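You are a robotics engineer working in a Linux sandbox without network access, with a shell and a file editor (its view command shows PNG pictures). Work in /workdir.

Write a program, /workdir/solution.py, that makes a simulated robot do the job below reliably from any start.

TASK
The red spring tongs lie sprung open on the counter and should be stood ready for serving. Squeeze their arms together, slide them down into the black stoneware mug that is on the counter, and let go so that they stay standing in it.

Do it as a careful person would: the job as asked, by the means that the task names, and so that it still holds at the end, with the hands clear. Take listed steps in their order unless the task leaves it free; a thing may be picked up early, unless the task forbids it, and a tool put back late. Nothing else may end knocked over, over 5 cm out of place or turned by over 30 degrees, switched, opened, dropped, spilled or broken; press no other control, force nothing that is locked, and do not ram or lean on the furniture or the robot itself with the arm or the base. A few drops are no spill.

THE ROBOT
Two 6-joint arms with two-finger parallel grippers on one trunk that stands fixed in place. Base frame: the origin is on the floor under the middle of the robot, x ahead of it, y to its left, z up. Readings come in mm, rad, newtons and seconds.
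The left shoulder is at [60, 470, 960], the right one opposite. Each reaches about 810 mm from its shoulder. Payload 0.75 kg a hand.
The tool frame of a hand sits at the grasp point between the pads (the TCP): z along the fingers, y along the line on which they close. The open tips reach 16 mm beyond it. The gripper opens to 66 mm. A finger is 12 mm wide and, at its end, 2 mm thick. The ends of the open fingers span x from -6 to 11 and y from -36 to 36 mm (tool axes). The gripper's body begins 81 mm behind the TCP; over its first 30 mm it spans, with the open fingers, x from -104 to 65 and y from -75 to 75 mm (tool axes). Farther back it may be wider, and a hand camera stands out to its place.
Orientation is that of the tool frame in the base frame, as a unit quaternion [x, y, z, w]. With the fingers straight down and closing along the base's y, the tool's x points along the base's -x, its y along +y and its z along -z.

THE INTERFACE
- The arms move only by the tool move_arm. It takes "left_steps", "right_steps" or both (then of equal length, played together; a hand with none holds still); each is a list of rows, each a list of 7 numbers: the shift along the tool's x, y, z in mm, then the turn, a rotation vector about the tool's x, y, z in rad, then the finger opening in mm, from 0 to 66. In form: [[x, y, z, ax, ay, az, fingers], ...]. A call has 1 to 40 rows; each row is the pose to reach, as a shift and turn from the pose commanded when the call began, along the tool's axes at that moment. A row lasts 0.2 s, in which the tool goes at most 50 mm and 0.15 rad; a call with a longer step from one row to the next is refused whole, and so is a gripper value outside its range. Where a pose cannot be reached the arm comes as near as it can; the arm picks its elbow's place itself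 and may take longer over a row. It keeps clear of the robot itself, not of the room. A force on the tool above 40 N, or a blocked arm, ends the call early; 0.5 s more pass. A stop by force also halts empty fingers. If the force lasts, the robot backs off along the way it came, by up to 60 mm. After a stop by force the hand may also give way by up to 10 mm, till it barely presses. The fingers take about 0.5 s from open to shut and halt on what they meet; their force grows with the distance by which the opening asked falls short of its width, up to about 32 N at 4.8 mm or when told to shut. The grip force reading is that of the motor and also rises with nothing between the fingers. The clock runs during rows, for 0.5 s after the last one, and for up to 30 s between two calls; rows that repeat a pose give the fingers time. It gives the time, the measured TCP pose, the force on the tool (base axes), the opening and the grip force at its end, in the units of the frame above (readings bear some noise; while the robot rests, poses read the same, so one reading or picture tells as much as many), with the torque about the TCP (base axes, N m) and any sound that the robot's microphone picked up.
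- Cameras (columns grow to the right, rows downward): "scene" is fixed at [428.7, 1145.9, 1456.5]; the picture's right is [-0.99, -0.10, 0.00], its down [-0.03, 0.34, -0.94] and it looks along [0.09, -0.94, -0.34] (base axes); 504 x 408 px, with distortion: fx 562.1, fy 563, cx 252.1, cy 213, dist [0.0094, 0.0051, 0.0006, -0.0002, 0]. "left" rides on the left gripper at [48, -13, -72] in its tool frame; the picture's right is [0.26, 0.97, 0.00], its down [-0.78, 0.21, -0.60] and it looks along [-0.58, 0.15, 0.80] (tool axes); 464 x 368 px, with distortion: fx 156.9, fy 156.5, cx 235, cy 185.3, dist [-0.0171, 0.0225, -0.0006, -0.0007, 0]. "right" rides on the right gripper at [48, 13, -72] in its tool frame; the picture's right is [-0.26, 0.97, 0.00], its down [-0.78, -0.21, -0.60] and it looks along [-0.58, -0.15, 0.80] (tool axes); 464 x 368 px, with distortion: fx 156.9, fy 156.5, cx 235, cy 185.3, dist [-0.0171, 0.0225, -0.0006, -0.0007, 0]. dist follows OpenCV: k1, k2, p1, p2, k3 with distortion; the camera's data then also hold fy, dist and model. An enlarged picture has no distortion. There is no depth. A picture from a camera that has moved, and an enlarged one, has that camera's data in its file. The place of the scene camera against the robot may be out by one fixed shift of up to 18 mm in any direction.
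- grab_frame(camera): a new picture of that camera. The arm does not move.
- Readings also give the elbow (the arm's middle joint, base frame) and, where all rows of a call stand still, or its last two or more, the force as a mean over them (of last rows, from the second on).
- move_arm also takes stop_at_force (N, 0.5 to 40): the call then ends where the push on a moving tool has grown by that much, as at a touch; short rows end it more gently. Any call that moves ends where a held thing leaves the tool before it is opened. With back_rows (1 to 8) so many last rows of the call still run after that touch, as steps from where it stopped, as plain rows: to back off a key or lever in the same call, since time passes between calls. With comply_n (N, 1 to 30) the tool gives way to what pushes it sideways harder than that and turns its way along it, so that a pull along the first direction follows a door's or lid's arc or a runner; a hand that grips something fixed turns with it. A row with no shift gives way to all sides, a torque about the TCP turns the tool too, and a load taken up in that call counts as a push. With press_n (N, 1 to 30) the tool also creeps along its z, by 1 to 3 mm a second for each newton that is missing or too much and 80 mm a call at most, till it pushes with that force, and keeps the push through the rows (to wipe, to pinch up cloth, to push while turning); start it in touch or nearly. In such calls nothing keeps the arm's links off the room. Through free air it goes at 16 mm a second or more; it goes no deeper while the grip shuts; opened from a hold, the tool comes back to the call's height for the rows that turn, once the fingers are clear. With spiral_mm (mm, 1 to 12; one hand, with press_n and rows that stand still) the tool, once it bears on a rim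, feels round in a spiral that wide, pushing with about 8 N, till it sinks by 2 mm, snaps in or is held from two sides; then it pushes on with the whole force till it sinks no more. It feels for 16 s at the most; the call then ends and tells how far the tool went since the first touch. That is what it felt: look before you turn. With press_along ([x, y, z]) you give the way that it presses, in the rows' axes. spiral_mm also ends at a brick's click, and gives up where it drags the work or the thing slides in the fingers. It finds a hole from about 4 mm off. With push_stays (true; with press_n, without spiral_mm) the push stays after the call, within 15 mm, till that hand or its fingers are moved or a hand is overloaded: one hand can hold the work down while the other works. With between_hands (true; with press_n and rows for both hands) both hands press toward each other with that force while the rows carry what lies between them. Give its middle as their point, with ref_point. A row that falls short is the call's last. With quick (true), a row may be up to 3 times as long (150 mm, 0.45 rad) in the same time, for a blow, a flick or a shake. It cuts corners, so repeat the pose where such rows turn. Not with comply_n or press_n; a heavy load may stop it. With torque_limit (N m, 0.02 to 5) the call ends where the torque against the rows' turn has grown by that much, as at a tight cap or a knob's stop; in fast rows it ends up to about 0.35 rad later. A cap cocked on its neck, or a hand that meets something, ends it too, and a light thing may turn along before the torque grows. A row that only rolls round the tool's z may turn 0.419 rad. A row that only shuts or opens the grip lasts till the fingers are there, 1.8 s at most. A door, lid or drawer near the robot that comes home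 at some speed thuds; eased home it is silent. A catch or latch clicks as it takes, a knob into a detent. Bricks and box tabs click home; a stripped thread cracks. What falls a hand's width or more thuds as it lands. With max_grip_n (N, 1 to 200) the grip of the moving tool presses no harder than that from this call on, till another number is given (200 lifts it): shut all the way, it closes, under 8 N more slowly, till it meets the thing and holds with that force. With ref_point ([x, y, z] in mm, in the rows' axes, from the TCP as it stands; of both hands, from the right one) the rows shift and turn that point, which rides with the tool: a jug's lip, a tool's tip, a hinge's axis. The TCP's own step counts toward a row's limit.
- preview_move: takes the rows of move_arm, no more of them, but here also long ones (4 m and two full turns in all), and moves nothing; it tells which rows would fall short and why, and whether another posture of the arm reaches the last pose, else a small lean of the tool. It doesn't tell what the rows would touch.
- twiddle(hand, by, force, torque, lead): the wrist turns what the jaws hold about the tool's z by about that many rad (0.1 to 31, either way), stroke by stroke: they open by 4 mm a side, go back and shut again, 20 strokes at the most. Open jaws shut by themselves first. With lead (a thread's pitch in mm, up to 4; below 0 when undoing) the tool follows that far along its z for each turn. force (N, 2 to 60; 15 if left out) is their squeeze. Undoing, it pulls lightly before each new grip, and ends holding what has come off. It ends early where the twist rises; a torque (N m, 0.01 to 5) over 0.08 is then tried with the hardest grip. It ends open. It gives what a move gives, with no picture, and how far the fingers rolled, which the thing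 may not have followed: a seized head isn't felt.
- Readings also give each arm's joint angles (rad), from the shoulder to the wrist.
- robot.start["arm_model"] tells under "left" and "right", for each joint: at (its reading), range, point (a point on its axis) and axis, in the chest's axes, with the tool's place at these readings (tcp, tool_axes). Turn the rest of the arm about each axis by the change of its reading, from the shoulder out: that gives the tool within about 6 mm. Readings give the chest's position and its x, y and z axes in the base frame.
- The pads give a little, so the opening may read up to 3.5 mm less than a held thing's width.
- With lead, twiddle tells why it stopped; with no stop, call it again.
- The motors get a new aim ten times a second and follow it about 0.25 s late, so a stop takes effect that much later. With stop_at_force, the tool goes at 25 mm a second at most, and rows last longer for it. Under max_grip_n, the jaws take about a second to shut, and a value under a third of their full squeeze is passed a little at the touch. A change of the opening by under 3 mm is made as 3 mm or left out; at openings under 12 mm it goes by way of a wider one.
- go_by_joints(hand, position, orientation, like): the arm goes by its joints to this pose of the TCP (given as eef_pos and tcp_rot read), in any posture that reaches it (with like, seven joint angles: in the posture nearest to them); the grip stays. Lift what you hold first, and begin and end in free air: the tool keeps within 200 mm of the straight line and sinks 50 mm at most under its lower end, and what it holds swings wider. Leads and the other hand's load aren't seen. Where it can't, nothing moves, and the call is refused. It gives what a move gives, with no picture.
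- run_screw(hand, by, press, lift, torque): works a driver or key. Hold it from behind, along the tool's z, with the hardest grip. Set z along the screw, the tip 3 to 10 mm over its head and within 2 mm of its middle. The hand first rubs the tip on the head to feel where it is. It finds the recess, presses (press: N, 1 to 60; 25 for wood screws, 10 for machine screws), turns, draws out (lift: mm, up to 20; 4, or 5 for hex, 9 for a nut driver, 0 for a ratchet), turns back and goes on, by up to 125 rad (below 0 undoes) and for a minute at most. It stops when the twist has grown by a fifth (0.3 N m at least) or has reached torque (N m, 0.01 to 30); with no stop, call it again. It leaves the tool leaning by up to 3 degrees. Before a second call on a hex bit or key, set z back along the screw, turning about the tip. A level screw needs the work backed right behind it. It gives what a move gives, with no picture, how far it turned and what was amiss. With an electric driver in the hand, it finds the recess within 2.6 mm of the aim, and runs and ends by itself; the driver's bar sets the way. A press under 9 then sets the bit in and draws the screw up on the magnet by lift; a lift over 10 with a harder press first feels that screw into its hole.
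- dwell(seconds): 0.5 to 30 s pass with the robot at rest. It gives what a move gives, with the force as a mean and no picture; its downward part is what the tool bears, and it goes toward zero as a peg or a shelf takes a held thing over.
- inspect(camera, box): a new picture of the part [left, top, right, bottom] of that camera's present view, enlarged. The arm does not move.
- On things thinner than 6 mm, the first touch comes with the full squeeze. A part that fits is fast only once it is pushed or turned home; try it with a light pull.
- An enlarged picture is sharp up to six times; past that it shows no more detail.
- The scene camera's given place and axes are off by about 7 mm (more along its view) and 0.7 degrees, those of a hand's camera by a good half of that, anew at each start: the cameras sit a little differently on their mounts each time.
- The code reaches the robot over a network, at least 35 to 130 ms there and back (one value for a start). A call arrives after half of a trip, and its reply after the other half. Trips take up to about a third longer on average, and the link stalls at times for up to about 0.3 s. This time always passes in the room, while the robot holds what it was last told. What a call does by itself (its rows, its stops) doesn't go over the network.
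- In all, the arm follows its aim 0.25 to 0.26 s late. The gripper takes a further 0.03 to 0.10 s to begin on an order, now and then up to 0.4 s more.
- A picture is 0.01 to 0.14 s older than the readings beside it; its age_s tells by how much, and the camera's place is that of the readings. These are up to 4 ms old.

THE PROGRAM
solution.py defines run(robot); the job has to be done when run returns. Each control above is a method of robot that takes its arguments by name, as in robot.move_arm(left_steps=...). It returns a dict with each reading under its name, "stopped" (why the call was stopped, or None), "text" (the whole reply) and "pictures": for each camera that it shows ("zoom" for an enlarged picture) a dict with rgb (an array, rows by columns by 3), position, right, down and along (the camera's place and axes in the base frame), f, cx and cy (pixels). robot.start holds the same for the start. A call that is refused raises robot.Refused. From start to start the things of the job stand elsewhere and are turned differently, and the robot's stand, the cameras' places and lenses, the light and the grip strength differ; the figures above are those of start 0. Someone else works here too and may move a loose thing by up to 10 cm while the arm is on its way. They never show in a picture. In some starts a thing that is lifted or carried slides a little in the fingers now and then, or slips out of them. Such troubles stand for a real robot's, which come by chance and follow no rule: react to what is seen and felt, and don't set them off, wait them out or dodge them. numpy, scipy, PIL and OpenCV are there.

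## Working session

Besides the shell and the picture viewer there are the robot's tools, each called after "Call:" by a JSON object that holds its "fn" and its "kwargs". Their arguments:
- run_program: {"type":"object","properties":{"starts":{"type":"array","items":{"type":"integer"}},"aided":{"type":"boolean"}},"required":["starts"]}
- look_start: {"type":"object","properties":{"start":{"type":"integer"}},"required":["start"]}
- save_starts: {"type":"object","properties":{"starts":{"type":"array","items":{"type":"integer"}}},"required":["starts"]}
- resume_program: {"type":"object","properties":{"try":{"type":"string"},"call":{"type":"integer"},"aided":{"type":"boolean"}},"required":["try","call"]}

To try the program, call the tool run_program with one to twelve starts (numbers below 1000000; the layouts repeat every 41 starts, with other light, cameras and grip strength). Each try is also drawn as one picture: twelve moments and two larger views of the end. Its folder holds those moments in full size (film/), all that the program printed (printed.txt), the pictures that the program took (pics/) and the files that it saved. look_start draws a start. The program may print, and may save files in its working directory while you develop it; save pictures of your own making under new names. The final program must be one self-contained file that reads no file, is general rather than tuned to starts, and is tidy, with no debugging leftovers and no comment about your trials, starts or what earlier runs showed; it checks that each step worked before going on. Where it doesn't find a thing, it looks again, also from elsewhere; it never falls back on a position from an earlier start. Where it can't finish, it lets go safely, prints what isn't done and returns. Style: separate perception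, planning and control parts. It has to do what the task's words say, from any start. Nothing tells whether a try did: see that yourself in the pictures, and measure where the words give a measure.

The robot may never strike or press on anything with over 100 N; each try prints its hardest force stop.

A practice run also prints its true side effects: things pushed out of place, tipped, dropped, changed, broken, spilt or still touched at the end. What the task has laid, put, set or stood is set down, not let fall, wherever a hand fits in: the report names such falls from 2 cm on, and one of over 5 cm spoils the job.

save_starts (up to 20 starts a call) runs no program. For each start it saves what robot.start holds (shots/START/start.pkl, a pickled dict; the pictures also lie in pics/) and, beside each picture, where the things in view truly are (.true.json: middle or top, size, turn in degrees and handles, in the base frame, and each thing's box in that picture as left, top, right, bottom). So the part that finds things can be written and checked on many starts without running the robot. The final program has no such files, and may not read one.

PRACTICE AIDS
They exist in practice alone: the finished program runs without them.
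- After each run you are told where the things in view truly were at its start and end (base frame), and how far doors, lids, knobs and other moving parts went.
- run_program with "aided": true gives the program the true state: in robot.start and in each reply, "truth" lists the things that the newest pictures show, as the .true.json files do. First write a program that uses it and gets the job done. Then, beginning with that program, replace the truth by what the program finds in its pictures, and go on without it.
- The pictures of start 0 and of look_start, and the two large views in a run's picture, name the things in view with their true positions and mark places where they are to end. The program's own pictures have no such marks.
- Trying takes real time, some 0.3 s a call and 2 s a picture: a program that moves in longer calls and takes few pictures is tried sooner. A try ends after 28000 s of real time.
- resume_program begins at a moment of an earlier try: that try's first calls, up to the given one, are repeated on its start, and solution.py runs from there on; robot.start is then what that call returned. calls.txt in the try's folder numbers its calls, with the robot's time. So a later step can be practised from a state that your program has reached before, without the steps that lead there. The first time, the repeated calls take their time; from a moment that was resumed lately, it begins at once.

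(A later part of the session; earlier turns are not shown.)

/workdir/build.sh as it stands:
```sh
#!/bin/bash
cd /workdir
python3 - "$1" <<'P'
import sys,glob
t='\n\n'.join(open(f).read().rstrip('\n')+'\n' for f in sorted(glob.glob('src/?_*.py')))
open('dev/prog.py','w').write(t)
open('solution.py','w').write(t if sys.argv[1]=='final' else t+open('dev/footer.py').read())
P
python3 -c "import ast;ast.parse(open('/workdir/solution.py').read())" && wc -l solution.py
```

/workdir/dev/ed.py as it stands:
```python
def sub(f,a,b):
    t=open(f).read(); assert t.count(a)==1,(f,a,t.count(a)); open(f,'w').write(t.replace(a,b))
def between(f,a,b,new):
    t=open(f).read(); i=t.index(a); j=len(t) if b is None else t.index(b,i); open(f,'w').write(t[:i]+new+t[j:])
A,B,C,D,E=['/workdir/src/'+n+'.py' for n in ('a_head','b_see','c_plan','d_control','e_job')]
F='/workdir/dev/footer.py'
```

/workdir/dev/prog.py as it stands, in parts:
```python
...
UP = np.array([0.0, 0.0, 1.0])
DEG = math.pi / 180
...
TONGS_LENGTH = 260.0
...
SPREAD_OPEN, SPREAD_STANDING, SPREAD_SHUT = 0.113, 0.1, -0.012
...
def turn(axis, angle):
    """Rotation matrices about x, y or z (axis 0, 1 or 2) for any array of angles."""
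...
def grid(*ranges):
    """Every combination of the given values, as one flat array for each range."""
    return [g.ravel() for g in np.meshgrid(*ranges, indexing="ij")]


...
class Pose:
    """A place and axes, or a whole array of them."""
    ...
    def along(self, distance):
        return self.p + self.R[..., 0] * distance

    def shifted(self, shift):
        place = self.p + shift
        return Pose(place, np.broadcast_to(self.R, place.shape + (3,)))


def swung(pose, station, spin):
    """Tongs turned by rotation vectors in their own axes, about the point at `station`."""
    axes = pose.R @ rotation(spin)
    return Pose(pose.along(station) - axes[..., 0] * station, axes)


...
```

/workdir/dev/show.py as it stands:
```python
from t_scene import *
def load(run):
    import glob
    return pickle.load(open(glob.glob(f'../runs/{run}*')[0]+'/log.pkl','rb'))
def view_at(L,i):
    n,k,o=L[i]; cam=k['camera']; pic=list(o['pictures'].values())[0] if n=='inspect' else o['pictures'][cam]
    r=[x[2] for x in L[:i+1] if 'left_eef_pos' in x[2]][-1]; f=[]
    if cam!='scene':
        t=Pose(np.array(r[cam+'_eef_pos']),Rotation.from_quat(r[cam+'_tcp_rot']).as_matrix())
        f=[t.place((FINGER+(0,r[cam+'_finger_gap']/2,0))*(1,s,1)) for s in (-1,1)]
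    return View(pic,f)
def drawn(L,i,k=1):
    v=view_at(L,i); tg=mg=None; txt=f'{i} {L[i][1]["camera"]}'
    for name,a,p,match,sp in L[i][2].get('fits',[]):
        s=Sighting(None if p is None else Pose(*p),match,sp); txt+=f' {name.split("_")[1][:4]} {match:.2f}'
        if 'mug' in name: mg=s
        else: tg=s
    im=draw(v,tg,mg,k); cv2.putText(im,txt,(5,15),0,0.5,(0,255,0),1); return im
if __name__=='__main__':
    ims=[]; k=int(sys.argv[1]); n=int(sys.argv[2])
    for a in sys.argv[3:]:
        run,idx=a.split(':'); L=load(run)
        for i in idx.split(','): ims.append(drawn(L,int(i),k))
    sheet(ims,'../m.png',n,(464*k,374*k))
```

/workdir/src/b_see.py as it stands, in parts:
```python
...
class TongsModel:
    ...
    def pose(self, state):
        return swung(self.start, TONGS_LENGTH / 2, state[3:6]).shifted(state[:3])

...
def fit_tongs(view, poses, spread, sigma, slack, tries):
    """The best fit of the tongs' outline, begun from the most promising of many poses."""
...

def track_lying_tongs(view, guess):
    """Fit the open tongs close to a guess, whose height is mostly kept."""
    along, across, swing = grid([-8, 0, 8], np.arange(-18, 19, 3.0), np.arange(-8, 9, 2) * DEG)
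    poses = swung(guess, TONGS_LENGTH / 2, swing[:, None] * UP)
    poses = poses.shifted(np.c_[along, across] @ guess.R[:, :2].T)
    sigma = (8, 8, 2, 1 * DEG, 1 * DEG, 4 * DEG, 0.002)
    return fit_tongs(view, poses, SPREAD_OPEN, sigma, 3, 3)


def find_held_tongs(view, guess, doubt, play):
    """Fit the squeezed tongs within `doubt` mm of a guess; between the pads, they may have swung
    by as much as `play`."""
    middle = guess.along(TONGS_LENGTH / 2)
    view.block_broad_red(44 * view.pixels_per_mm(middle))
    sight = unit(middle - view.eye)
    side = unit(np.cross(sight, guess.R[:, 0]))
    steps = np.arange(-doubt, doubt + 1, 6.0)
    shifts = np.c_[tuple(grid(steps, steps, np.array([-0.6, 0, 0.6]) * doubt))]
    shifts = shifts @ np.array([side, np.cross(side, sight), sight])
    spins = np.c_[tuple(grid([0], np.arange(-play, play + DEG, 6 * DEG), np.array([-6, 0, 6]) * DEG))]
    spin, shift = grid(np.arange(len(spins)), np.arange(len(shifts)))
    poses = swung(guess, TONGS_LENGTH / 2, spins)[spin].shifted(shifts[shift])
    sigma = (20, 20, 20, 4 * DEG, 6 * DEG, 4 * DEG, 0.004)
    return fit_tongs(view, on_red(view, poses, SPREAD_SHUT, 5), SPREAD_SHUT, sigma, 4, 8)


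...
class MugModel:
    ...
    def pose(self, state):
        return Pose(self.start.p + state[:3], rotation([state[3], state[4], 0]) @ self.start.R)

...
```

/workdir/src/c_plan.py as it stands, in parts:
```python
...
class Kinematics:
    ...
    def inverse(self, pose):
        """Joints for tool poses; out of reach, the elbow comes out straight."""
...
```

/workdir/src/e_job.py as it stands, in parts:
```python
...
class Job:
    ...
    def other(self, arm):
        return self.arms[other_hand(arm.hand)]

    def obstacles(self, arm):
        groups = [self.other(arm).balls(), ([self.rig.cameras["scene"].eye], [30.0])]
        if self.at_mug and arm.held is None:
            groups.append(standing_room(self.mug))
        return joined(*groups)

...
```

```bash
cd /workdir; python3 - <<'P'
import sys; sys.path.insert(0,'/workdir/dev')
from ed import *
sub(E,"if self.at_mug and arm.held is None:","if self.at_mug and arm.held is None and self.other(arm).held is None:")
P
./build.sh dev; cd dev; cat > t_track.py <<'P'
from show import *
for run in sys.argv[1:]:
    L=load(run); cur=None; out=''; old=''
    for i,(n,k,o) in enumerate(L):
        for f in o.get('fits',[]):
            if 'lying' not in f[0] or k['camera']=='scene' or f[2] is None: continue
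            T={t['name']:t for t in o['truth']}
            if 'tongs' not in T: continue
            h=np.array(T['tongs']['handles'][0]); R=turn(2,np.radians(T['tongs']['yaw']))
            e=lambda p:' '.join(f'{x:.0f}' for x in (p.along(93.5)-h)@R)
            if f[0]=='find_lying_tongs':
                if '|' in out: print(run,out); print('       old',old)
                cur=Pose(*f[2]); out=old=f'{i} {e(cur)}'
            else:
                s=track_lying_tongs(view_at(L,i),cur); cur=s.pose or cur
                out+=f' | {e(cur)} ({s.match:.2f})'; old+=f' | {e(Pose(*f[2]))} ({f[3]:.2f})'
    if '|' in out: print(run,out); print('       old',old)
P
python3 t_track.py 010_start{0,1,2,5,6,8} 009_start{3,4,7} | cut -c1-200
```

```text
1588 solution.py
010_start0 7 2 -1 10 | 4 1 11 (0.81) | 2 2 10 (0.76) | 1 3 8 (0.70)
       old 7 2 -1 10 | 3 1 11 (0.80) | -2 3 6 (0.81) | 3 3 5 (0.73)
010_start0 31 3 -8 11 | 0 -1 8 (0.80) | 5 -0 10 (0.81) | -1 2 7 (0.75) | 6 2 8 (0.77) | -0 3 6 (0.73) | -4 4 5 (0.72) | -7 3 4 (0.72)
       old 31 3 -8 11 | -2 -1 6 (0.79) | -5 0 5 (0.81) | 7 2 9 (0.79) | -1 2 7 (0.77) | 8 3 7 (0.74) | 8 3 6 (0.76) | 8 3 7 (0.76)
010_start0 130 -6 12 7 | -8 8 6 (0.50) | -8 7 6 (0.44) | -6 7 6 (0.57) | -6 7 8 (0.61) | -14 5 8 (0.50)
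       old 130 -6 12 7 | 15 9 17 (0.72) | -6 8 7 (0.77) | 5 6 12 (0.81) | -6 6 7 (0.69) | -6 5 5 (0.77)
010_start0 152 -6 11 7 | -4 7 7 (0.52) | -7 8 5 (0.48) | -8 7 6 (0.65) | -10 7 5 (0.63) | -7 5 6 (0.61) | -12 5 5 (0.59) | -16 6 3 (0.62) | -12 5 4 (0.62)
       old 152 -6 11 7 | 19 8 20 (0.69) | 7 6 13 (0.73) | 24 3 22 (0.64) | 30 1 29 (0.66) | 10 2 14 (0.73) | -6 4 6 (0.71) | 20 2 15 (0.70) | -7 5 6 (0.66)
010_start0 178 -5 12 7 | -8 7 6 (0.52) | -8 6 6 (0.52) | -8 8 4 (0.61) | -10 8 4 (0.61) | -12 9 2 (0.59) | -13 9 1 (0.59) | -15 7 3 (0.64) | -11 4 4 (0.55)
       old 178 -5 12 7 | 19 8 20 (0.73) | 29 5 26 (0.67) | 14 4 20 (0.64) | -6 5 8 (0.67) | 7 5 16 (0.65) | -6 7 6 (0.76) | -6 5 7 (0.74) | -7 3 5 (0.75)
010_start1 9 3 -5 9 | 21 29 12 (0.08)
       old 9 3 -5 9 | 21 18 -4 (0.21)
010_start1 21 2 -7 6 | 7 -2 5 (0.63) | -3 -3 5 (0.59) | -3 -2 4 (0.62)
       old 21 2 -7 6 | 4 -2 -1 (0.66) | -1 -3 5 (0.69) | 4 -3 6 (0.73)
010_start2 10 -2 1 5 | -1 3 4 (0.69) | -3 3 3 (0.64) | -1 3 4 (0.66) | 0 3 4 (0.61) | -1 4 2 (0.63) | -3 4 -0 (0.63)
       old 10 -2 1 5 | 15 2 11 (0.85) | -1 4 4 (0.88) | -1 3 5 (0.85) | -0 3 3 (0.88) | 0 4 0 (0.89) | -0 4 -0 (0.86)
010_start5 11 -3 2 2 | 2 3 2 (0.65) | 11 1 5 (0.74) | 17 -0 6 (0.76)
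       old 11 -3 2 2 | 9 3 2 (0.82) | 19 1 10 (0.75) | 19 -0 7 (0.75)
010_start5 33 -2 -3 6 | -2 -2 6 (0.76) | -4 -1 5 (0.77) | -9 0 2 (0.77)
       old 33 -2 -3 6 | -2 -2 7 (0.82) | -11 -0 2 (0.82) | -7 -0 3 (0.80)
010_start6 21 -6 4 13 | -6 2 14 (0.70) | -5 2 14 (0.69) | -3 0 14 (0.62)
       old 21 -6 4 13 | -1 2 16 (0.73) | -6 3 7 (0.76) | 2 -0 11 (0.78)
010_start8 9 -7 9 9 | 48 47 10 (0.27) | 48 47 10 (0.00) | 61 59 11 (0.20) | 54 41 9 (0.18)
       old 9 -7 9 9 | -5 5 3 (0.86) | -10 2 3 (0.90) | -8 1 2 (0.85) | -7 0 2 (0.83)
010_start8 29 -3 6 6 | -5 3 4 (0.86) | -6 2 3 (0.83) | -8 1 2 (0.81)
       old 29 -3 6 6 | -9 3 3 (0.91) | -10 2 2 (0.88) | -10 1 1 (0.83)
010_start8 114 2 7 9 | 4 5 10 (0.77) | 5 4 11 (0.85) | 3 4 10 (0.74)
       old 114 2 7 9 | 1 5 11 (0.83) | 7 4 10 (0.84) | 4 4 7 (0.86)
010_start8 145 0 6 9 | 2 4 8 (0.77) | 2 5 9 (0.83) | -2 5 9 (0.79)
       old 145 0 6 9 | 4 4 11 (0.83) | 6 5 10 (0.80) | 1 4 7 (0.77)
009_start3 12 1 11 9 | -7 11 9 (0.49) | -4 8 10 (0.47) | 1 6 11 (0.62) | 6 6 12 (0.66) | 8 5 11 (0.67) | 4 5 10 (0.69)
       old 12 1 11 9 | 1 10 11 (0.73) | -3 8 11 (0.79) | 5 7 11 (0.75) | 5 6 10 (0.70) | 7 5 11 (0.62) | 8 5 12 (0.70)
009_start4 12 3 8 6 | 3 4 7 (0.59) | 12 3 5 (0.44) | 16 2 4 (0.44)
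       old 12 3 8 6 | 11 5 1 (0.61) | 9 3 -7 (0.61) | 11 3 1 (0.76)
009_start7 34 -4 3 8 | 6 1 8 (0.69) | 6 -1 5 (0.70) | 7 -1 4 (0.74) | 5 -2 2 (0.71)
       old 34 -4 3 8 | 6 0 9 (0.79) | -3 -1 2 (0.86) | -4 -2 1 (0.84) | -9 -3 -1 (0.78)
009_start7 69 -8 -7 -0 | -5 -6 -1 (0.69) | -0 -6 -1 (0.54) | 5 -7 -3 (0.64)
       old 69 -8 -7 -0 | -7 -7 -2 (0.80) | 5 -6 -1 (0.65) | 7 -5 -0 (0.64)
```

```bash
cd /workdir; python3 - <<'P'
import sys; sys.path.insert(0,'/workdir/dev')
from ed import *
between(B,'def track_lying_tongs','def find_held_tongs','''def track_lying_tongs(view, guess):
    """Fit the open tongs close to a guess. From close by their distance shows badly, so their
    height and their place along themselves follow the picture only in part."""
    along, across, swing = grid([-8, 0, 8], np.arange(-18, 19, 3.0), np.arange(-8, 9, 2) * DEG)
    poses = swung(guess, TONGS_LENGTH / 2, swing[:, None] * UP)
    poses = poses.shifted(np.c_[along, across] @ guess.R[:, :2].T)
    sigma = (12, 12, 5, 3 * DEG, 3 * DEG, 6 * DEG, 0.006)
    seen = fit_tongs(view, poses, SPREAD_OPEN, sigma, 3, 4)
    if seen.pose is None:
        return seen
    change = (guess.inverse() @ seen.pose).along(TONGS_LENGTH / 2) - (TONGS_LENGTH / 2, 0, 0)
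    return replace(seen, pose=seen.pose.shifted(-guess.R @ (change * (0.6, 0, 0.6))))


''')
P
./build.sh dev; cd dev; python3 t_track.py 010_start{0,1,2,5,6,8} 009_start{3,4,7} | grep -v old| cut -c1-200; sed -n 1,22p ../runs/010_start8/events.txt | cut -c1-150
```

```text
1593 solution.py
010_start0 7 2 -1 10 | 2 1 10 (0.81) | 0 3 8 (0.81) | 1 3 8 (0.77)
010_start0 31 3 -8 11 | 4 -1 11 (0.77) | 2 0 9 (0.80) | -1 3 7 (0.78) | -2 2 7 (0.72) | -2 3 6 (0.76) | 2 3 6 (0.77) | 2 3 6 (0.72)
010_start0 130 -6 12 7 | -7 9 5 (0.61) | -6 8 6 (0.81) | -6 7 6 (0.74) | -6 6 6 (0.72) | -4 4 6 (0.73)
010_start0 152 -6 11 7 | -7 8 6 (0.66) | -7 7 5 (0.68) | -7 6 6 (0.67) | -7 6 6 (0.67) | -7 6 6 (0.66) | -11 7 4 (0.63) | -15 8 1 (0.68) | -16 8 1 (0.65)
010_start0 178 -5 12 7 | -6 8 6 (0.70) | -7 7 5 (0.61) | -7 6 6 (0.63) | -7 5 7 (0.64) | -6 6 7 (0.67) | -6 6 7 (0.64) | -6 5 8 (0.68) | -6 3 6 (0.75)
010_start1 9 3 -5 9 | 24 28 12 (0.14)
010_start1 21 2 -7 6 | 1 -4 6 (0.65) | 1 -3 6 (0.68) | 2 -3 5 (0.76)
010_start2 10 -2 1 5 | 2 2 7 (0.88) | 0 4 5 (0.88) | -0 3 5 (0.83) | 3 3 6 (0.87) | 2 3 4 (0.89) | 1 4 2 (0.86)
010_start5 11 -3 2 2 | -0 3 3 (0.64) | 7 1 6 (0.78) | 11 -1 6 (0.77)
010_start5 33 -2 -3 6 | -2 -2 6 (0.82) | -5 -1 4 (0.82) | -3 -0 4 (0.76)
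010_start6 21 -6 4 13 | -4 2 13 (0.73) | -4 1 12 (0.69) | -3 0 12 (0.79)
010_start8 9 -7 9 9 | 25 2 7 (0.81) | 15 3 6 (0.87) | 8 2 5 (0.86) | 4 1 5 (0.79)
010_start8 29 -3 6 6 | -5 3 5 (0.91) | -7 2 4 (0.90) | -8 2 3 (0.83)
010_start8 114 2 7 9 | 1 5 10 (0.81) | 4 4 10 (0.84) | 3 4 9 (0.85)
010_start8 145 0 6 9 | 2 4 9 (0.83) | 3 5 10 (0.80) | 2 4 9 (0.77)
009_start3 12 1 11 9 | 1 10 10 (0.74) | -0 8 11 (0.82) | 1 7 10 (0.80) | 2 6 9 (0.74) | 3 5 10 (0.70) | 5 5 10 (0.77)
009_start4 12 3 8 6 | 2 3 6 (0.60) | 3 3 4 (0.64) | 6 3 3 (0.79)
009_start7 34 -4 3 8 | 0 0 9 (0.79) | -1 -1 6 (0.88) | -2 -2 4 (0.87) | -3 -2 3 (0.85)
009_start7 69 -8 -7 -0 | -7 -7 -0 (0.80) | -7 -7 1 (0.71) | -3 -7 2 (0.79)
[1] find_mug scene grab 0.76 [ 584. -230. 963.] lean [ 1. -1.] 0.6s
[2] find_mug scene insp 0.93 [ 585. -230. 962.] lean [ 1. -1.] 0.1s
[3] find_lying_tongs scene grab 0.63 [331. 158. 921.] dir [0.17 0.98 0.05] sp 0.113 err [-37. 72. -14.] 0.3s
[4] find_lying_tongs scene insp 0.53 [332. 152. 922.] dir [0.2 0.98 0.07] sp 0.110 err [-36. 66. -13.] 0.6s
[4] plan right s95 p35 r-7 f0 relay False
[5] follow left [ 296. 469. 1184.] err [-3.6 -0.9 4.5] q [-0. -0.6 1.7 0. 1.6 -0. ] F13 gap 66.1 t6.7
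[6] follow right [ 310. 104. 1053.] err [-0.8 1.7 -4.7] q [ 1.2 0.6 0.9 0. 1.1 -0.3] F19 gap 66.1 t12.1
[7] find_lying_tongs right grab 0.95 [358. 76. 941.] dir [ 0.12 0.99 -0.01] sp 0.104 err [-10. -10. 6.] 0.1s
[7] plan right s95 p25 r0 f0 relay False
[8] follow right [ 335. 13. 1057.] err [-0.2 -3. -7. ] q [ 1. 0.5 1. 0.2 1.3 -0.5] F29 gap 66.1 t15.3
[9] find_lying_tongs right grab 0.81 [358. 81. 944.] dir [0.11 0.99 0. ] sp 0.111 err [-10. -5. 9.] 0.3s
[9] plan right s110 p30 r-7 f0 relay False
[10] follow right [356. 72. 998.] err [0.9 3.3 3.9] q [ 1. 0.6 1. 0.2 1.1 -0.5] F24 gap 66.1 t18.6
[11] track_lying_tongs right grab 0.86 [391. 33. 938.] dir [-0.08 1. -0. ] sp 0.111 err [-4. -5. 3.] 0.1s
[12] follow right [387. 19. 984.] err [ 0.9 -0.8 -3.3] q [ 0.9 0.5 1.1 0.3 1. -0.9] F26 gap 66.1 t20.9
[13] track_lying_tongs right grab 0.90 [394. 28. 938.] dir [-0.1 0.99 0.04] sp 0.109 err [ -1. -10. 3.] 0.1s
[14] follow right [390. 26. 973.] err [-1.2 -0.6 6.7] q [ 0.9 0.5 1.2 0.4 1. -1. ] F7 gap 66.1 t22.6
[15] track_lying_tongs right grab 0.85 [394. 30. 937.] dir [-0.09 0.99 0.05] sp 0.110 err [-1. -8. 2.] 0.1s
[16] follow right [392. 40. 948.] err [-0.2 1.4 -1.4] q [ 0.9 0.6 1.2 0.4 0.9 -1. ] F22 gap 66.1 t24.1
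[17] track_lying_tongs right grab 0.83 [395. 31. 937.] dir [-0.09 1. 0.03] sp 0.111 err [-0. -7. 2.] 0.1s
[18] STOP stopped in row 3 (right hand): the held thing left the tool; the commanded pose is now the measured one
[18] grip right gap 26.9 3.3
```

Call:
{"fn": "run_program", "kwargs": {"starts": [0,5,8,9,10,11], "aided": true}}

```text
start 0: the program ran to its end; ended at 126 s after 61 calls; force stops 0; side effects: none; picture: runs/011_start0/film.png
truly, at the start (base frame, mm): tongs middle [602.0, 196.0, 935.0], turned -63.0 degrees; fat mug top [729.0, -130.0, 924.0], turned -85.0 degrees
truly, at the end (base frame, mm): tongs middle [683.0, -148.0, 1052.0], turned 11.0 degrees; fat mug top [729.0, -130.0, 924.0], turned -85.0 degrees; left front burner knob middle [480.0, -725.0, 935.0], turned to 0.0 degrees (shut 0.0, open 240.0)
truly, parts that move: left front burner knob turns from 0 (shut) to 240 (open) degrees: 0 at the start, 0 to 0 on the way, 0 at the end; top cutlery drawer slides from 0 (shut) to 420 (open) mm: 0 at the start, 0 to 0 on the way, 0 at the end; coffee drawer slides from 0 (shut) to 420 (open) mm: 0 at the start, 0 to 0 on the way, 0 at the end
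Done: the tongs stand in the mug.

start 5: the program ran to its end; ended at 183 s after 87 calls; force stops 0; side effects: none; picture: runs/011_start5/film.png
truly, at the start (base frame, mm): tongs middle [550.0, 161.0, 935.0], turned 27.0 degrees; fat mug top [636.0, -109.0, 924.0], turned -118.0 degrees; stoneware mug middle [628.0, -124.0, 966.0], turned -118.0 degrees
truly, at the end (base frame, mm): tongs middle [590.0, -128.0, 1053.0], turned 11.0 degrees; fat mug top [636.0, -109.0, 924.0], turned -118.0 degrees; left front burner knob middle [480.0, -725.0, 935.0], turned to 0.0 degrees (shut 0.0, open 240.0)
truly, parts that move: left front burner knob turns from 0 (shut) to 240 (open) degrees: 0 at the start, 0 to 0 on the way, 0 at the end; top cutlery drawer slides from 0 (shut) to 420 (open) mm: 0 at the start, 0 to 0 on the way, 0 at the end
Done: the tongs stand in the mug.

start 8: the program ran to its end; ended at 168 s after 72 calls; force stops 0; side effects: none; picture: runs/011_start8/film.png
truly, at the start (base frame, mm): tongs middle [358.0, 119.0, 935.0], turned 82.0 degrees; stoneware mug middle [578.0, -233.0, 966.0], turned -78.0 degrees
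truly, at the end (base frame, mm): tongs middle [582.0, -209.0, 1065.0], turned -110.0 degrees; stoneware mug middle [578.0, -233.0, 966.0], turned -78.0 degrees
truly, parts that move: coffee drawer slides from 0 (shut) to 420 (open) mm: 0 at the start, 0 to 0 on the way, 0 at the end; pod drawer slides from 0 (shut) to 85 (open) mm: 0 at the start, 0 to 0 on the way, 0 at the end
Done: the tongs stand in the mug.

start 9: the program ran to its end; ended at 126 s after 64 calls; force stops 0; side effects: none; picture: runs/011_start9/film.png
truly, at the start (base frame, mm): tongs middle [446.0, -88.0, 935.0], turned 92.0 degrees; fat mug top [547.0, -255.0, 924.0], turned 3.0 degrees; stoneware mug middle [564.0, -254.0, 966.0], turned 3.0 degrees; coffee drawer middle [536.0, 553.0, 747.0], slid to 0.0 (shut 0.0, open 420.0); pod drawer middle [744.0, 643.0, 1194.0], slid to 0.0 (shut 0.0, open 85.0); wine glass middle [765.0, 490.0, 1373.0], turned -180.0 degrees
truly, at the end (base frame, mm): tongs middle [580.0, -288.0, 1057.0], turned 149.0 degrees; fat mug top [547.0, -255.0, 924.0], turned 3.0 degrees; stoneware mug middle [564.0, -254.0, 966.0], turned 3.0 degrees; left front burner knob middle [430.0, -775.0, 935.0], turned to 0.0 degrees (shut 0.0, open 240.0)
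truly, parts that move: coffee drawer slides from 0 (shut) to 420 (open) mm: 0 at the start, 0 to 0 on the way, 0 at the end; pod drawer slides from 0 (shut) to 85 (open) mm: 0 at the start, 0 to 0 on the way, 0 at the end; top cutlery drawer slides from 0 (shut) to 420 (open) mm: 0 at the start, 0 to 0 on the way, 0 at the end; left front burner knob turns from 0 (shut) to 240 (open) degrees: 0 at the start, 0 to 0 on the way, 0 at the end
Starting over: the tongs moved away from under the hand.
Starting over: the fingers did not close on both arms of the tongs.
Done: the tongs stand in the mug.

start 10: the program ran to its end; ended at 189 s after 88 calls; force stops 0; side effects: none; picture: runs/011_start10/film.png
truly, at the start (base frame, mm): tongs middle [567.0, 176.0, 935.0], turned 150.0 degrees; stoneware mug middle [622.0, -104.0, 966.0], turned 93.0 degrees
truly, at the end (base frame, mm): tongs middle [580.0, -136.0, 1062.0], turned 1.0 degrees; fat mug top [623.0, -121.0, 924.0], turned 93.0 degrees; left front burner knob middle [430.0, -775.0, 935.0], turned to 0.0 degrees (shut 0.0, open 240.0)
truly, parts that move: left front burner knob turns from 0 (shut) to 240 (open) degrees: 0 at the start, 0 to 0 on the way, 0 at the end; top cutlery drawer slides from 0 (shut) to 420 (open) mm: 0 at the start, 0 to 0 on the way, 0 at the end; coffee drawer slides from 0 (shut) to 420 (open) mm: 0 at the start, 0 to 0 on the way, 0 at the end
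Starting over: the tongs moved away from under the hand.
Done: the tongs stand in the mug.

start 11: the program ran to its end; ended at 140 s after 63 calls; force stops 0; side effects: none; picture: runs/011_start11/film.png
truly, at the start (base frame, mm): tongs middle [583.0, 185.0, 935.0], turned -163.0 degrees; fat mug top [533.0, -188.0, 924.0], turned -171.0 degrees; stoneware mug middle [516.0, -191.0, 966.0], turned -171.0 degrees; large cup button middle [725.0, 753.0, 1203.0], slid to -0.0 (shut 0.0, open 4.0); coffee drawer middle [536.0, 602.0, 747.0], slid to 0.0 (shut 0.0, open 420.0); pod drawer middle [744.0, 693.0, 1194.0], slid to 0.0 (shut 0.0, open 85.0)
truly, at the end (base frame, mm): tongs middle [577.0, -209.0, 1053.0], turned 165.0 degrees; fat mug top [533.0, -188.0, 924.0], turned -171.0 degrees; left front burner knob middle [430.0, -725.0, 935.0], turned to 0.0 degrees (shut 0.0, open 240.0); stoneware mug middle [516.0, -191.0, 966.0], turned -171.0 degrees; left back burner knob middle [540.0, -725.0, 935.0], turned to 0.0 degrees (shut 0.0, open 240.0)
truly, parts that move: large cup button slides from 0 (shut) to 4 (open) mm: -0 at the start, -0 to -0 on the way, -0 at the end; coffee drawer slides from 0 (shut) to 420 (open) mm: 0 at the start, 0 to 0 on the way, 0 at the end; pod drawer slides from 0 (shut) to 85 (open) mm: 0 at the start, 0 to 0 on the way, 0 at the end; left front burner knob turns from 0 (shut) to 240 (open) degrees: 0 at the start, 0 to 0 on the way, 0 at the end; left back burner knob turns from 0 (shut) to 240 (open) degrees: 0 at the start, 0 to 0 on the way, 0 at the end; top cutlery drawer slides from 0 (shut) to 420 (open) mm: 0 at the start, 0 to 0 on the way, 0 at the end
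Done: the tongs stand in the mug.
```

```bash
cd /workdir; for s in 0 5 8 9 10 11; do echo "== $s"; grep -E "corrected|stays|lower|held|touch|STOP|standing|plan" runs/011_start$s/events.txt | sed -E 's/find_held_tongs/held/; s/ +/ /g; s/dir \[[^]]*\] sp [-0-9.]*//; s/\.0\b//g; s/\. / /g' | cut -c1-170; done | head -150
```

```text
== 0
[4] plan left s105 p25 r0 f0 relay True
[7] plan left s105 p25 r0 f0 relay True
[19] touch_down [394 -56 947.] F[ 6 -9 11.] t35.2
[27] plan right s120 p10 r0 f1 relay False
[29] plan right s105 p-5 r7 f1 relay False
[31] plan right s120 p5 r7 f1 relay False
[45] held left insp 0.69 [ 644 -63 1228.]  err [ 2 -3 6.] 0.3s
[45] corrected tips [ 10 1 144.] -> [-30 71 140.] spin [ 0 2 -1.] misfit 8 from [[-30, 72, 139]] true foot 135 tilt 108
[47] held left insp 0.55 [ 643 -74 1211.]  err [ -0 -14 -10.] 0.2s
[47] corrected tips [ 10 1 144.] -> [-30 71 138.] spin [ 0 2 -0.] misfit 8.8 from [[-30, 72, 139], [-27, 71, 136]] true foot 135 tilt 108
[50] stays True 0.73/0.73 [-0 0 0.]
[50] held left insp 0.73 [ 686 -123 1234.]  err [-4 -2 9.] 0.2s
[50] corrected tips [ 8 2 138.] -> [ 10 3 137.] spin [-0 0 -0.] misfit 0.4 from [[12, 0, 136]] true foot 137 tilt 106
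[52] stays True 0.75/0.73 [ 0 -0.1 0.2]
[52] held left insp 0.68 [ 686 -122 1205.]  err [-4 -1 8.] 0.2s
[52] corrected tips [ 10 1 111.] -> [ 11 -0 111.] spin [ 0 -0 0.] misfit 0.6 from [[17, -8, 108]] true foot 109 tilt 106
[54] stays True 0.72/0.73 [ 0 -0.1 0.2]
[54] held left insp 0.77 [ 691 -128 1163.]  err [ 1 -8 13.] 0.2s
[54] corrected tips [ 8 0 66.] -> [ 7 3 63.] spin [-0 -1 -1.] misfit 1.4 from [[7, 4, 62]] true foot 62 tilt 104
[56] stays True 0.79/0.73 [ 0.1 -0.2 0 ]
[56] held left insp 0.78 [ 682 -116 1103.]  err [-8 6 12.] 0.2s
[56] corrected tips [10 1 6.] -> [8 7 2.] spin [ 0 -1 -1.] misfit 2.8 from [[5, 12, 4]] true foot 3 tilt 105
[56] lower True tips [8 7 2.]
[60] find_standing_tongs scene insp 0.52 [ 644 -100 1109.]  err [-23 36 28.] 0.2s
== 5
[4] plan left s105 p30 r-7 f0 relay True
[7] plan left s105 p30 r-7 f0 relay True
[19] touch_down [395 -75 943.] F[ 3 -4 11.] t35.5
[27] plan right s120 p5 r0 f1 relay False
[29] plan right s105 p0 r0 f1 relay False
[31] plan right s120 p5 r7 f1 relay False
[46] held left insp 0.76 [ 625 -88 1187.]  err [-6 -7 -8.] 0.3s
[46] corrected tips [ -2 0 137.] -> [ 43 16 112.] spin [ 0 14 -2.] misfit 5.3 from [[51, 5, 106]] true foot 108 tilt 106
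[48] held left insp 0.62 [ 634 -78 1178.]  err [ 3 3 -16.] 0.2s
[48] corrected tips [ -2 0 137.] -> [ 42 17 110.] spin [ 0 15 -0.] misfit 7.7 from [[51, 5, 106], [43, 18, 108]] true foot 107 tilt 106
[53] held left insp 0.67 [ 623 -113 1216.]  err [10 3 -9.] 0.3s
[53] corrected tips [ 5 2 142.] -> [ 5 6 136.] spin [-0 1 -1.] misfit 0.3 from [[-1, 10, 139]] true foot 137 tilt 100
[55] held left insp 0.80 [ 614 -117 1218.]  err [ 0 -1 -6.] 0.2s
[55] corrected tips [ 5 2 142.] -> [ 14 1 134.] spin [0 2 2.] misfit 1.9 from [[-1, 10, 139], [17, -2, 134]] true foot 136 tilt 100
[58] stays True 0.77/0.77 [-0 -0 0.]
[58] held left insp 0.70 [ 614 -115 1211.]  err [ 7 5 -13.] 0.2s
[58] corrected tips [ 4 7 135.] -> [ 2 7 133.] spin [-0 -1 -0.] misfit 0.7 from [[-3, 10, 134]] true foot 135 tilt 101
[60] stays True 0.71/0.77 [ 0 0 -0.1]
[60] held left insp 0.64 [ 589 -99 1187.]  err [-18 22 -8.] 0.2s
[60] corrected tips [ 3 7 104.] -> [ 2 7 109.] spin [ 0 -0 1.] misfit 8.4 from [[-2, 9, 111]] true foot 106 tilt 101
[62] stays True 0.75/0.77 [-0.1 0.1 0.1]
[62] held left insp 0.73 [ 587 -99 1134.]  err [-21 26 -20.] 0.2s
[62] corrected tips [ 3 4 70.] -> [-16 22 54.] spin [-0 -0 -4.] misfit 54.4 from [[-31, 32, 56]] true foot 65 tilt 102
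[62] lower False tips [ 3 4 70.]
[67] held left insp 0.71 [ 602 -101 1222.]  err [-3 -6 -7.] 0.3s
[67] corrected tips [ 6 7 139.] -> [ 10 4 137.] spin [ 0 0 -0.] misfit 0 from [[10, 4, 137]] true foot 140 tilt 103
[69] held left insp 0.62 [ 600 -86 1210.]  err [ -5 9 -19.] 0.2s
[69] corrected tips [ 6 7 139.] -> [ 8 7 139.] spin [-0 0 0.] misfit 0.8 from [[10, 4, 137], [11, 7, 139]] true foot 140 tilt 103
[72] stays True 0.75/0.74 [-0 0 0.]
[72] held left insp 0.75 [ 600 -103 1212.]  err [-4 -6 -6.] 0.2s
[72] corrected tips [ 6 1 129.] -> [ 6 1 128.] spin [-0 0 -0.] misfit 0.3 from [[8, -2, 127]] true foot 129 tilt 102
[74] stays True 0.73/0.74 [0 0.1 0 ]
[74] held left insp 0.70 [ 598 -104 1192.]  err [-5 -7 -5.] 0.2s
[74] corrected tips [ 6 1 107.] -> [ 6 1 106.] spin [-0 -0 -0.] misfit 0.2 from [[6, 1, 106]] true foot 108 tilt 102
[76] stays True 0.73/0.74 [ 0.1 0.1 -0.1]
[76] held left insp 0.69 [ 596 -105 1154.]  err [-5 -9 -7.] 0.3s
[76] corrected tips [ 8 3 73.] -> [10 -2 75.] spin [-0 0 1.] misfit 2.6 from [[16, -12, 71]] true foot 73 tilt 103
[78] stays True 0.72/0.74 [ 0.4 0.3 -0.3]
[78] held left insp 0.67 [ 587 -94 1085.]  err [-13 1 -8.] 0.3s
[78] corrected tips [8 0 8.] -> [ 4 10 1.] spin [-0 -1 -2.] misfit 8.5 from [[3, 13, -0]] true foot 3 tilt 102
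[80] stays True 0.73/0.74 [ 0.3 0.3 -0.3]
[80] held left insp 0.70 [ 588 -96 1086.]  err [-13 1 -7.] 0.3s
[80] corrected tips [6 6 1.] -> [ 4 11 -1.] spin [-0 -1 -1.] misfit 2 from [[2, 14, 0]] true foot 3 tilt 102
[82] stays True 0.72/0.74 [0.3 0.1 0 ]
[82] held left insp 0.74 [ 587 -97 1085.]  err [-17 6 -7.] 0.2s
[82] corrected tips [ 8 -4 -2.] -> [ 5 3 -4.] spin [-0 -1 -1.] misfit 3.3 from [[1, 9, -0]] true foot 4 tilt 102
[82] lower True tips [ 5 3 -4.]
[86] find_standing_tongs scene insp 0.73 [ 577 -78 1092.]  err [ 3 38 11.] 0.2s
== 8
[4] plan left s120 p-25 r0 f0 relay True
[7] plan right s120 p30 r-7 f0 relay False
[10] plan right s120 p30 r-7 f0 relay False
[22] held left insp 0.65 [ 590 -228 1212.]  err [ 6 -14 -4.] 0.3s
[22] corrected tips [ -2 -3 141.] -> [ 14 -10 123.] spin [ 0 2 -1.] misfit 2.2 from [[20, -16, 120]] true foot 126 tilt 88
[24] held left insp 0.75 [ 597 -220 1171.]  err [ 13 -6 -46.] 0.3s
[24] corrected tips [ -2 -3 141.] -> [ 14 -11 123.] spin [-0 2 -0.] misfit 3.6 from [[20, -16, 120], [18, -24, 118]] true foot 126 tilt 88
[27] stays True 0.71/0.72 [-0 0 0.]
[27] held left insp 0.60 [ 535 -182 1238.]  err [-30 19 8.] 0.2s
[27] corrected tips [ 1 0 137.] -> [ -5 4 139.] spin [ 0 -0 0.] misfit 20.5 from [[-26, 26, 149]] true foot 140 tilt 89
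[29] stays True 0.72/0.72 [-0.2 0 -0 ]
[29] held left insp 0.64 [ 541 -186 1203.]  err [-28 23 6.] 0.2s
[29] corrected tips [ -1 -3 106.] -> [ -3 -1 110.] spin [-0 -0 0.] misfit 10.4 from [[-11, 8, 116]] true foot 108 tilt 89
[31] stays True 0.77/0.72 [-0.1 -0.1 0.1]
[31] held left insp 0.73 [ 550 -185 1146.]  err [-21 23 -8.] 0.2s
[31] corrected tips [-0 1 67.] -> [-9 13 57.] spin [-0 1 -2.] misfit 19.1 from [[-15, 19, 56]] true foot 64 tilt 89
[33] stays True 0.71/0.72 [-0 -0.1 0.1]
[33] held left insp 0.65 [ 571 -212 1161.]  err [-3 2 -6.] 0.2s
[33] corrected tips [-0 1 70.] -> [ 7 -10 79.] spin [-0 -1 2.] misfit 15.7 from [[20, -24, 74]] true foot 78 tilt 89
[35] stays True 0.74/0.72 [ 0 -0 0.1]
[35] held left insp 0.75 [ 546 -182 1148.]  err [-25 27 -9.] 0.2s
[35] corrected tips [-1 0 69.] -> [-20 23 52.] spin [-0 1 -5.] misfit 70.2 from [[-38, 41, 59]] true foot 67 tilt 89
[35] lower False tips [-1 0 69.]
[40] held left insp 0.68 [ 561 -197 1236.]  err [-20 8 9.] 0.3s
[40] corrected tips [ -2 -1 138.] -> [-16 15 144.] spin [-0 1 -0.] misfit 0.9 from [[-24, 24, 149]] true foot 137 tilt 86
[42] held left insp 0.73 [ 594 -216 1185.]  err [ 13 -11 -42.] 0.2s
[42] corrected tips [ -2 -1 138.] -> [ 2 -1 134.] spin [0 1 3.] misfit 10.1 from [[-24, 24, 149], [4, 0, 134]] true foot 137 tilt 86
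[45] stays True 0.74/0.74 [ 0 0 -0.]
[45] held left insp 0.67 [ 547 -195 1232.]  err [-30 21 0.] 0.2s
[45] corrected tips [ -0 -1 139.] -> [ -3 -1 141.] spin [-0 -1 0.] misfit 5.5 from [[-7, 3, 143]] true foot 142 tilt 88
[47] stays True 0.73/0.74 [0.1 0.1 0 ]
[47] held left insp 0.67 [ 549 -192 1196.]  err [-30 25 5.] 0.2s
[47] corrected tips [ 0 -0 100.] -> [ -0 -1 105.] spin [-0 -0 1.] misfit 4.9 from [[-3, 2, 107]] true foot 100 tilt 89
[49] stays True 0.73/0.74 [ 0 0.1 -0 ]
[49] held left insp 0.73 [ 551 -187 1145.]  err [-27 31 -11.] 0.2s
[49] corrected tips [ 1 -0 70.] -> [-18 21 51.] spin [ 0 1 -5.] misfit 66.7 from [[-33, 37, 55]] true foot 65 tilt 90
[49] lower False tips [ 1 -0 70.]
[55] held left insp 0.78 [ 598 -236 1201.]  err [ 1 -20 -23.] 0.3s
[55] corrected tips [ -3 3 132.] -> [ 19 -12 128.] spin [-0 4 -1.] misfit 0.9 from [[16, -8, 131]] true foot 133 tilt 87
[57] held left insp 0.57 [ 685 -261 1245.]  err [ 88 -45 20.] 0.2s
[57] corrected tips [ -3 3 132.] -> [ 12 -1 139.] spin [-0 1 -5.] misfit 13.9 from [[16, -8, 131], [23, -8, 142]] true foot 134 tilt 87
[60] stays True 0.71/0.74 [0.1 0.1 0.1]
[60] held left insp 0.77 [ 579 -217 1204.]  err [ -2 -16 -22.] 0.2s
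[60] corrected tips [ -4 -1 140.] -> [ -3 -1 137.] spin [-0 1 -0.] misfit 1.3 from [[2, -9, 132]] true foot 136 tilt 87
[62] stays True 0.75/0.74 [-0.1 -0 0 ]
[62] held left insp 0.79 [ 589 -214 1169.]  err [ 4 -18 -20.] 0.2s
[62] corrected tips [ -1 2 101.] -> [ -1 1 100.] spin [-0 0 -0.] misfit 0.5 from [[2, -3, 97]] true foot 100 tilt 87
[64] stays True 0.74/0.74 [-0.2 0.1 -0.1]
[64] held left insp 0.76 [ 588 -211 1137.]  err [ 5 -14 -21.] 0.2s
[64] corrected tips [-3 -0 69.] -> [ 1 -1 69.] spin [0 1 0.] misfit 0.9 from [[5, -8, 65]] true foot 69 tilt 87
[66] stays True 0.74/0.74 [-0.4 -0 -0.1]
[66] held left insp 0.81 [ 584 -195 1079.]  err [ 3 0 -17.] 0.2s
[66] corrected tips [-2 0 7.] -> [-0 -1 8.] spin [-0 0 0.] misfit 0.8 from [[1, -3, 7]] true foot 7 tilt 86
[66] lower True tips [-0 -1 8.]
[71] find_standing_tongs scene insp 0.71 [ 575 -169 1110.]  err [-7 21 16.] 0.3s
== 9
[4] plan right s120 p10 r0 f0 relay False
[7] plan right s120 p10 r-7 f0 relay False
[15] plan right s120 p20 r-22 f0 relay False
[17] plan right s133 p30 r-22 f0 relay False
[32] plan right s120 p30 r-22 f0 relay False
[34] plan right s120 p30 r-22 f0 relay False
[47] held left insp 0.65 [ 532 -245 1252.]  err [ 7 5 25.] 0.3s
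[47] corrected tips [ -6 3 144.] -> [-44 5 138.] spin [ 0 -3 -0.] misfit 1.4 from [[-44, 3, 137]] true foot 137 tilt 84
[49] held left insp 0.57 [ 497 -263 1261.]  err [-27 -13 34.] 0.2s
[49] corrected tips [ -6 3 144.] -> [-43 1 137.] spin [ 0 -1 2.] misfit 2 from [[-44, 3, 137], [-46, 3, 139]] true foot 137 tilt 84
[52] stays True 0.79/0.79 [-0 -0 0.]
[52] held left insp 0.53 [ 572 -250 1251.]  err [11 -3 24.] 0.2s
[52] corrected tips [ 0 1 134.] -> [ 1 1 134.] spin [ 0 0 -0.] misfit 0.6 from [[0, 3, 135]] true foot 136 tilt 86
[54] stays True 0.79/0.79 [ 0.1 0 -0.1]
[54] held left insp 0.63 [ 571 -247 1223.]  err [11 -1 23.] 0.2s
[54] corrected tips [ -1 3 107.] -> [ -2 2 107.] spin [0 0 0.] misfit 0.2 from [[-2, 2, 107]] true foot 109 tilt 85
[56] stays True 0.79/0.79 [ 0 0.1 -0.1]
[56] held left insp 0.55 [ 571 -251 1186.]  err [12 -4 26.] 0.2s
[56] corrected tips [-4 1 67.] -> [-4 2 66.] spin [-0 -0 -0.] misfit 0.7 from [[-8, 14, 72]] true foot 69 tilt 85
```

View /workdir/runs/011_start9/film.png

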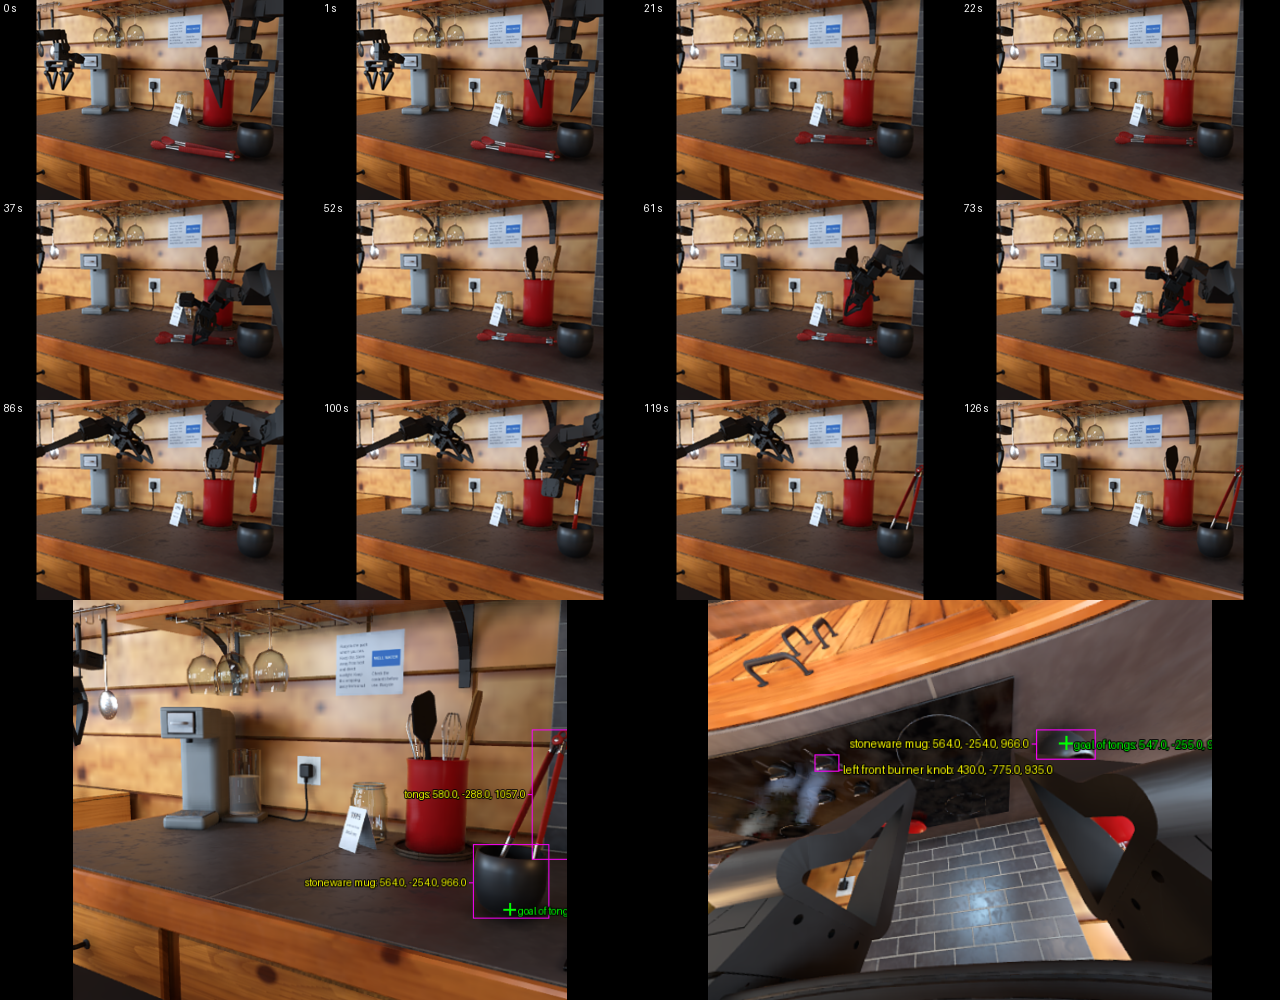

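```bash
cd /workdir/dev; sed -n 17,36p ../runs/011_start9/events.txt | cut -c1-150; python3 show.py 1 4 011_start8:27,31,35,49 011_start5:60,62,76,78 011_start9:19,21,23,40
```

```text
[15] find_lying_tongs scene insp 0.75 [566. -75. 947.] dir [-0.35  0.94  0.  ] sp 0.106 err [ 1.  5. 12.] 0.8s
[15] plan right s120 p20 r-22 f0 relay False
[16] follow right [ 509. -104. 1062.] err [ 1.4  2.9 -5.4] q [ 0.6  0.5  0.9  0.3  1.3 -1.4] F26 gap 66.0 t30.8
[17] find_lying_tongs right grab 0.88 [564. -85. 931.] dir [-0.35  0.93 -0.05] sp 0.112 err [-1. -5. -4.] 0.2s
[17] plan right s133 p30 r-22 f0 relay False
[18] follow right [545. -84. 985.] err [-0.2 -1.3 -2.5] q [ 0.5  0.8  0.7  0.4  1.3 -1.5] F34 gap 66.0 t33.8
[19] track_lying_tongs right grab 0.82 [566. -81. 928.] dir [-0.36  0.93 -0.03] sp 0.113 err [ 1. -1. -7.] 0.1s
[20] follow right [547. -66. 970.] err [0.9 2.9 5.8] q [ 0.6  0.8  0.8  0.5  1.2 -1.6] F18 gap 66.0 t35.5
[21] track_lying_tongs right grab 0.83 [563. -77. 929.] dir [-0.35  0.93 -0.07] sp 0.112 err [-2.  3. -6.] 0.1s
[22] follow right [546. -52. 946.] err [ 0.5 -0.3  1.3] q [ 0.6  0.8  0.9  0.4  1.  -1.6] F14 gap 66.0 t37.3
[23] track_lying_tongs right grab 0.82 [562. -73. 928.] dir [-0.34  0.94 -0.07] sp 0.112 err [-3.  7. -7.] 0.1s
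[24] grip right gap 3.1 33.4
[25] grip right gap 66.0 0.1
[26] follow right [538. -77. 970.] err [ -0.7  -1.3 -16.4] q [ 0.6  0.7  1.   0.4  1.1 -1.6] F29 gap 66.0 t44.0
[27] follow right [ 523.  -91. 1045.] err [ 0.1 -1.1 -0.1] q [ 0.6  0.6  0.9  0.4  1.3 -1.5] F11 gap 66.0 t45.7
[28] follow right [ 292. -471. 1186.] err [-8.2 -0.8  5.8] q [-0.  -0.6  1.7  0.   1.6 -0. ] F11 gap 66.0 t52.5
[29] find_mug scene grab 0.75 [ 523. -255.  937.] lean [-1.  0.] err [-24.   0.  17.] 0.2s
[30] find_mug scene insp 0.80 [ 517. -256.  939.] lean [-1. -0.] err [-30.  -1.  19.] 0.1s
[31] find_lying_tongs scene grab 0.85 [595. -63. 943.] dir [-0.26  0.97  0.01] sp 0.113 err [12. 11.  8.] 0.5s
[32] find_lying_tongs scene insp 0.70 [586. -69. 946.] dir [-0.24  0.97  0.01] sp 0.106 err [ 3.  5. 11.] 0.8s
```

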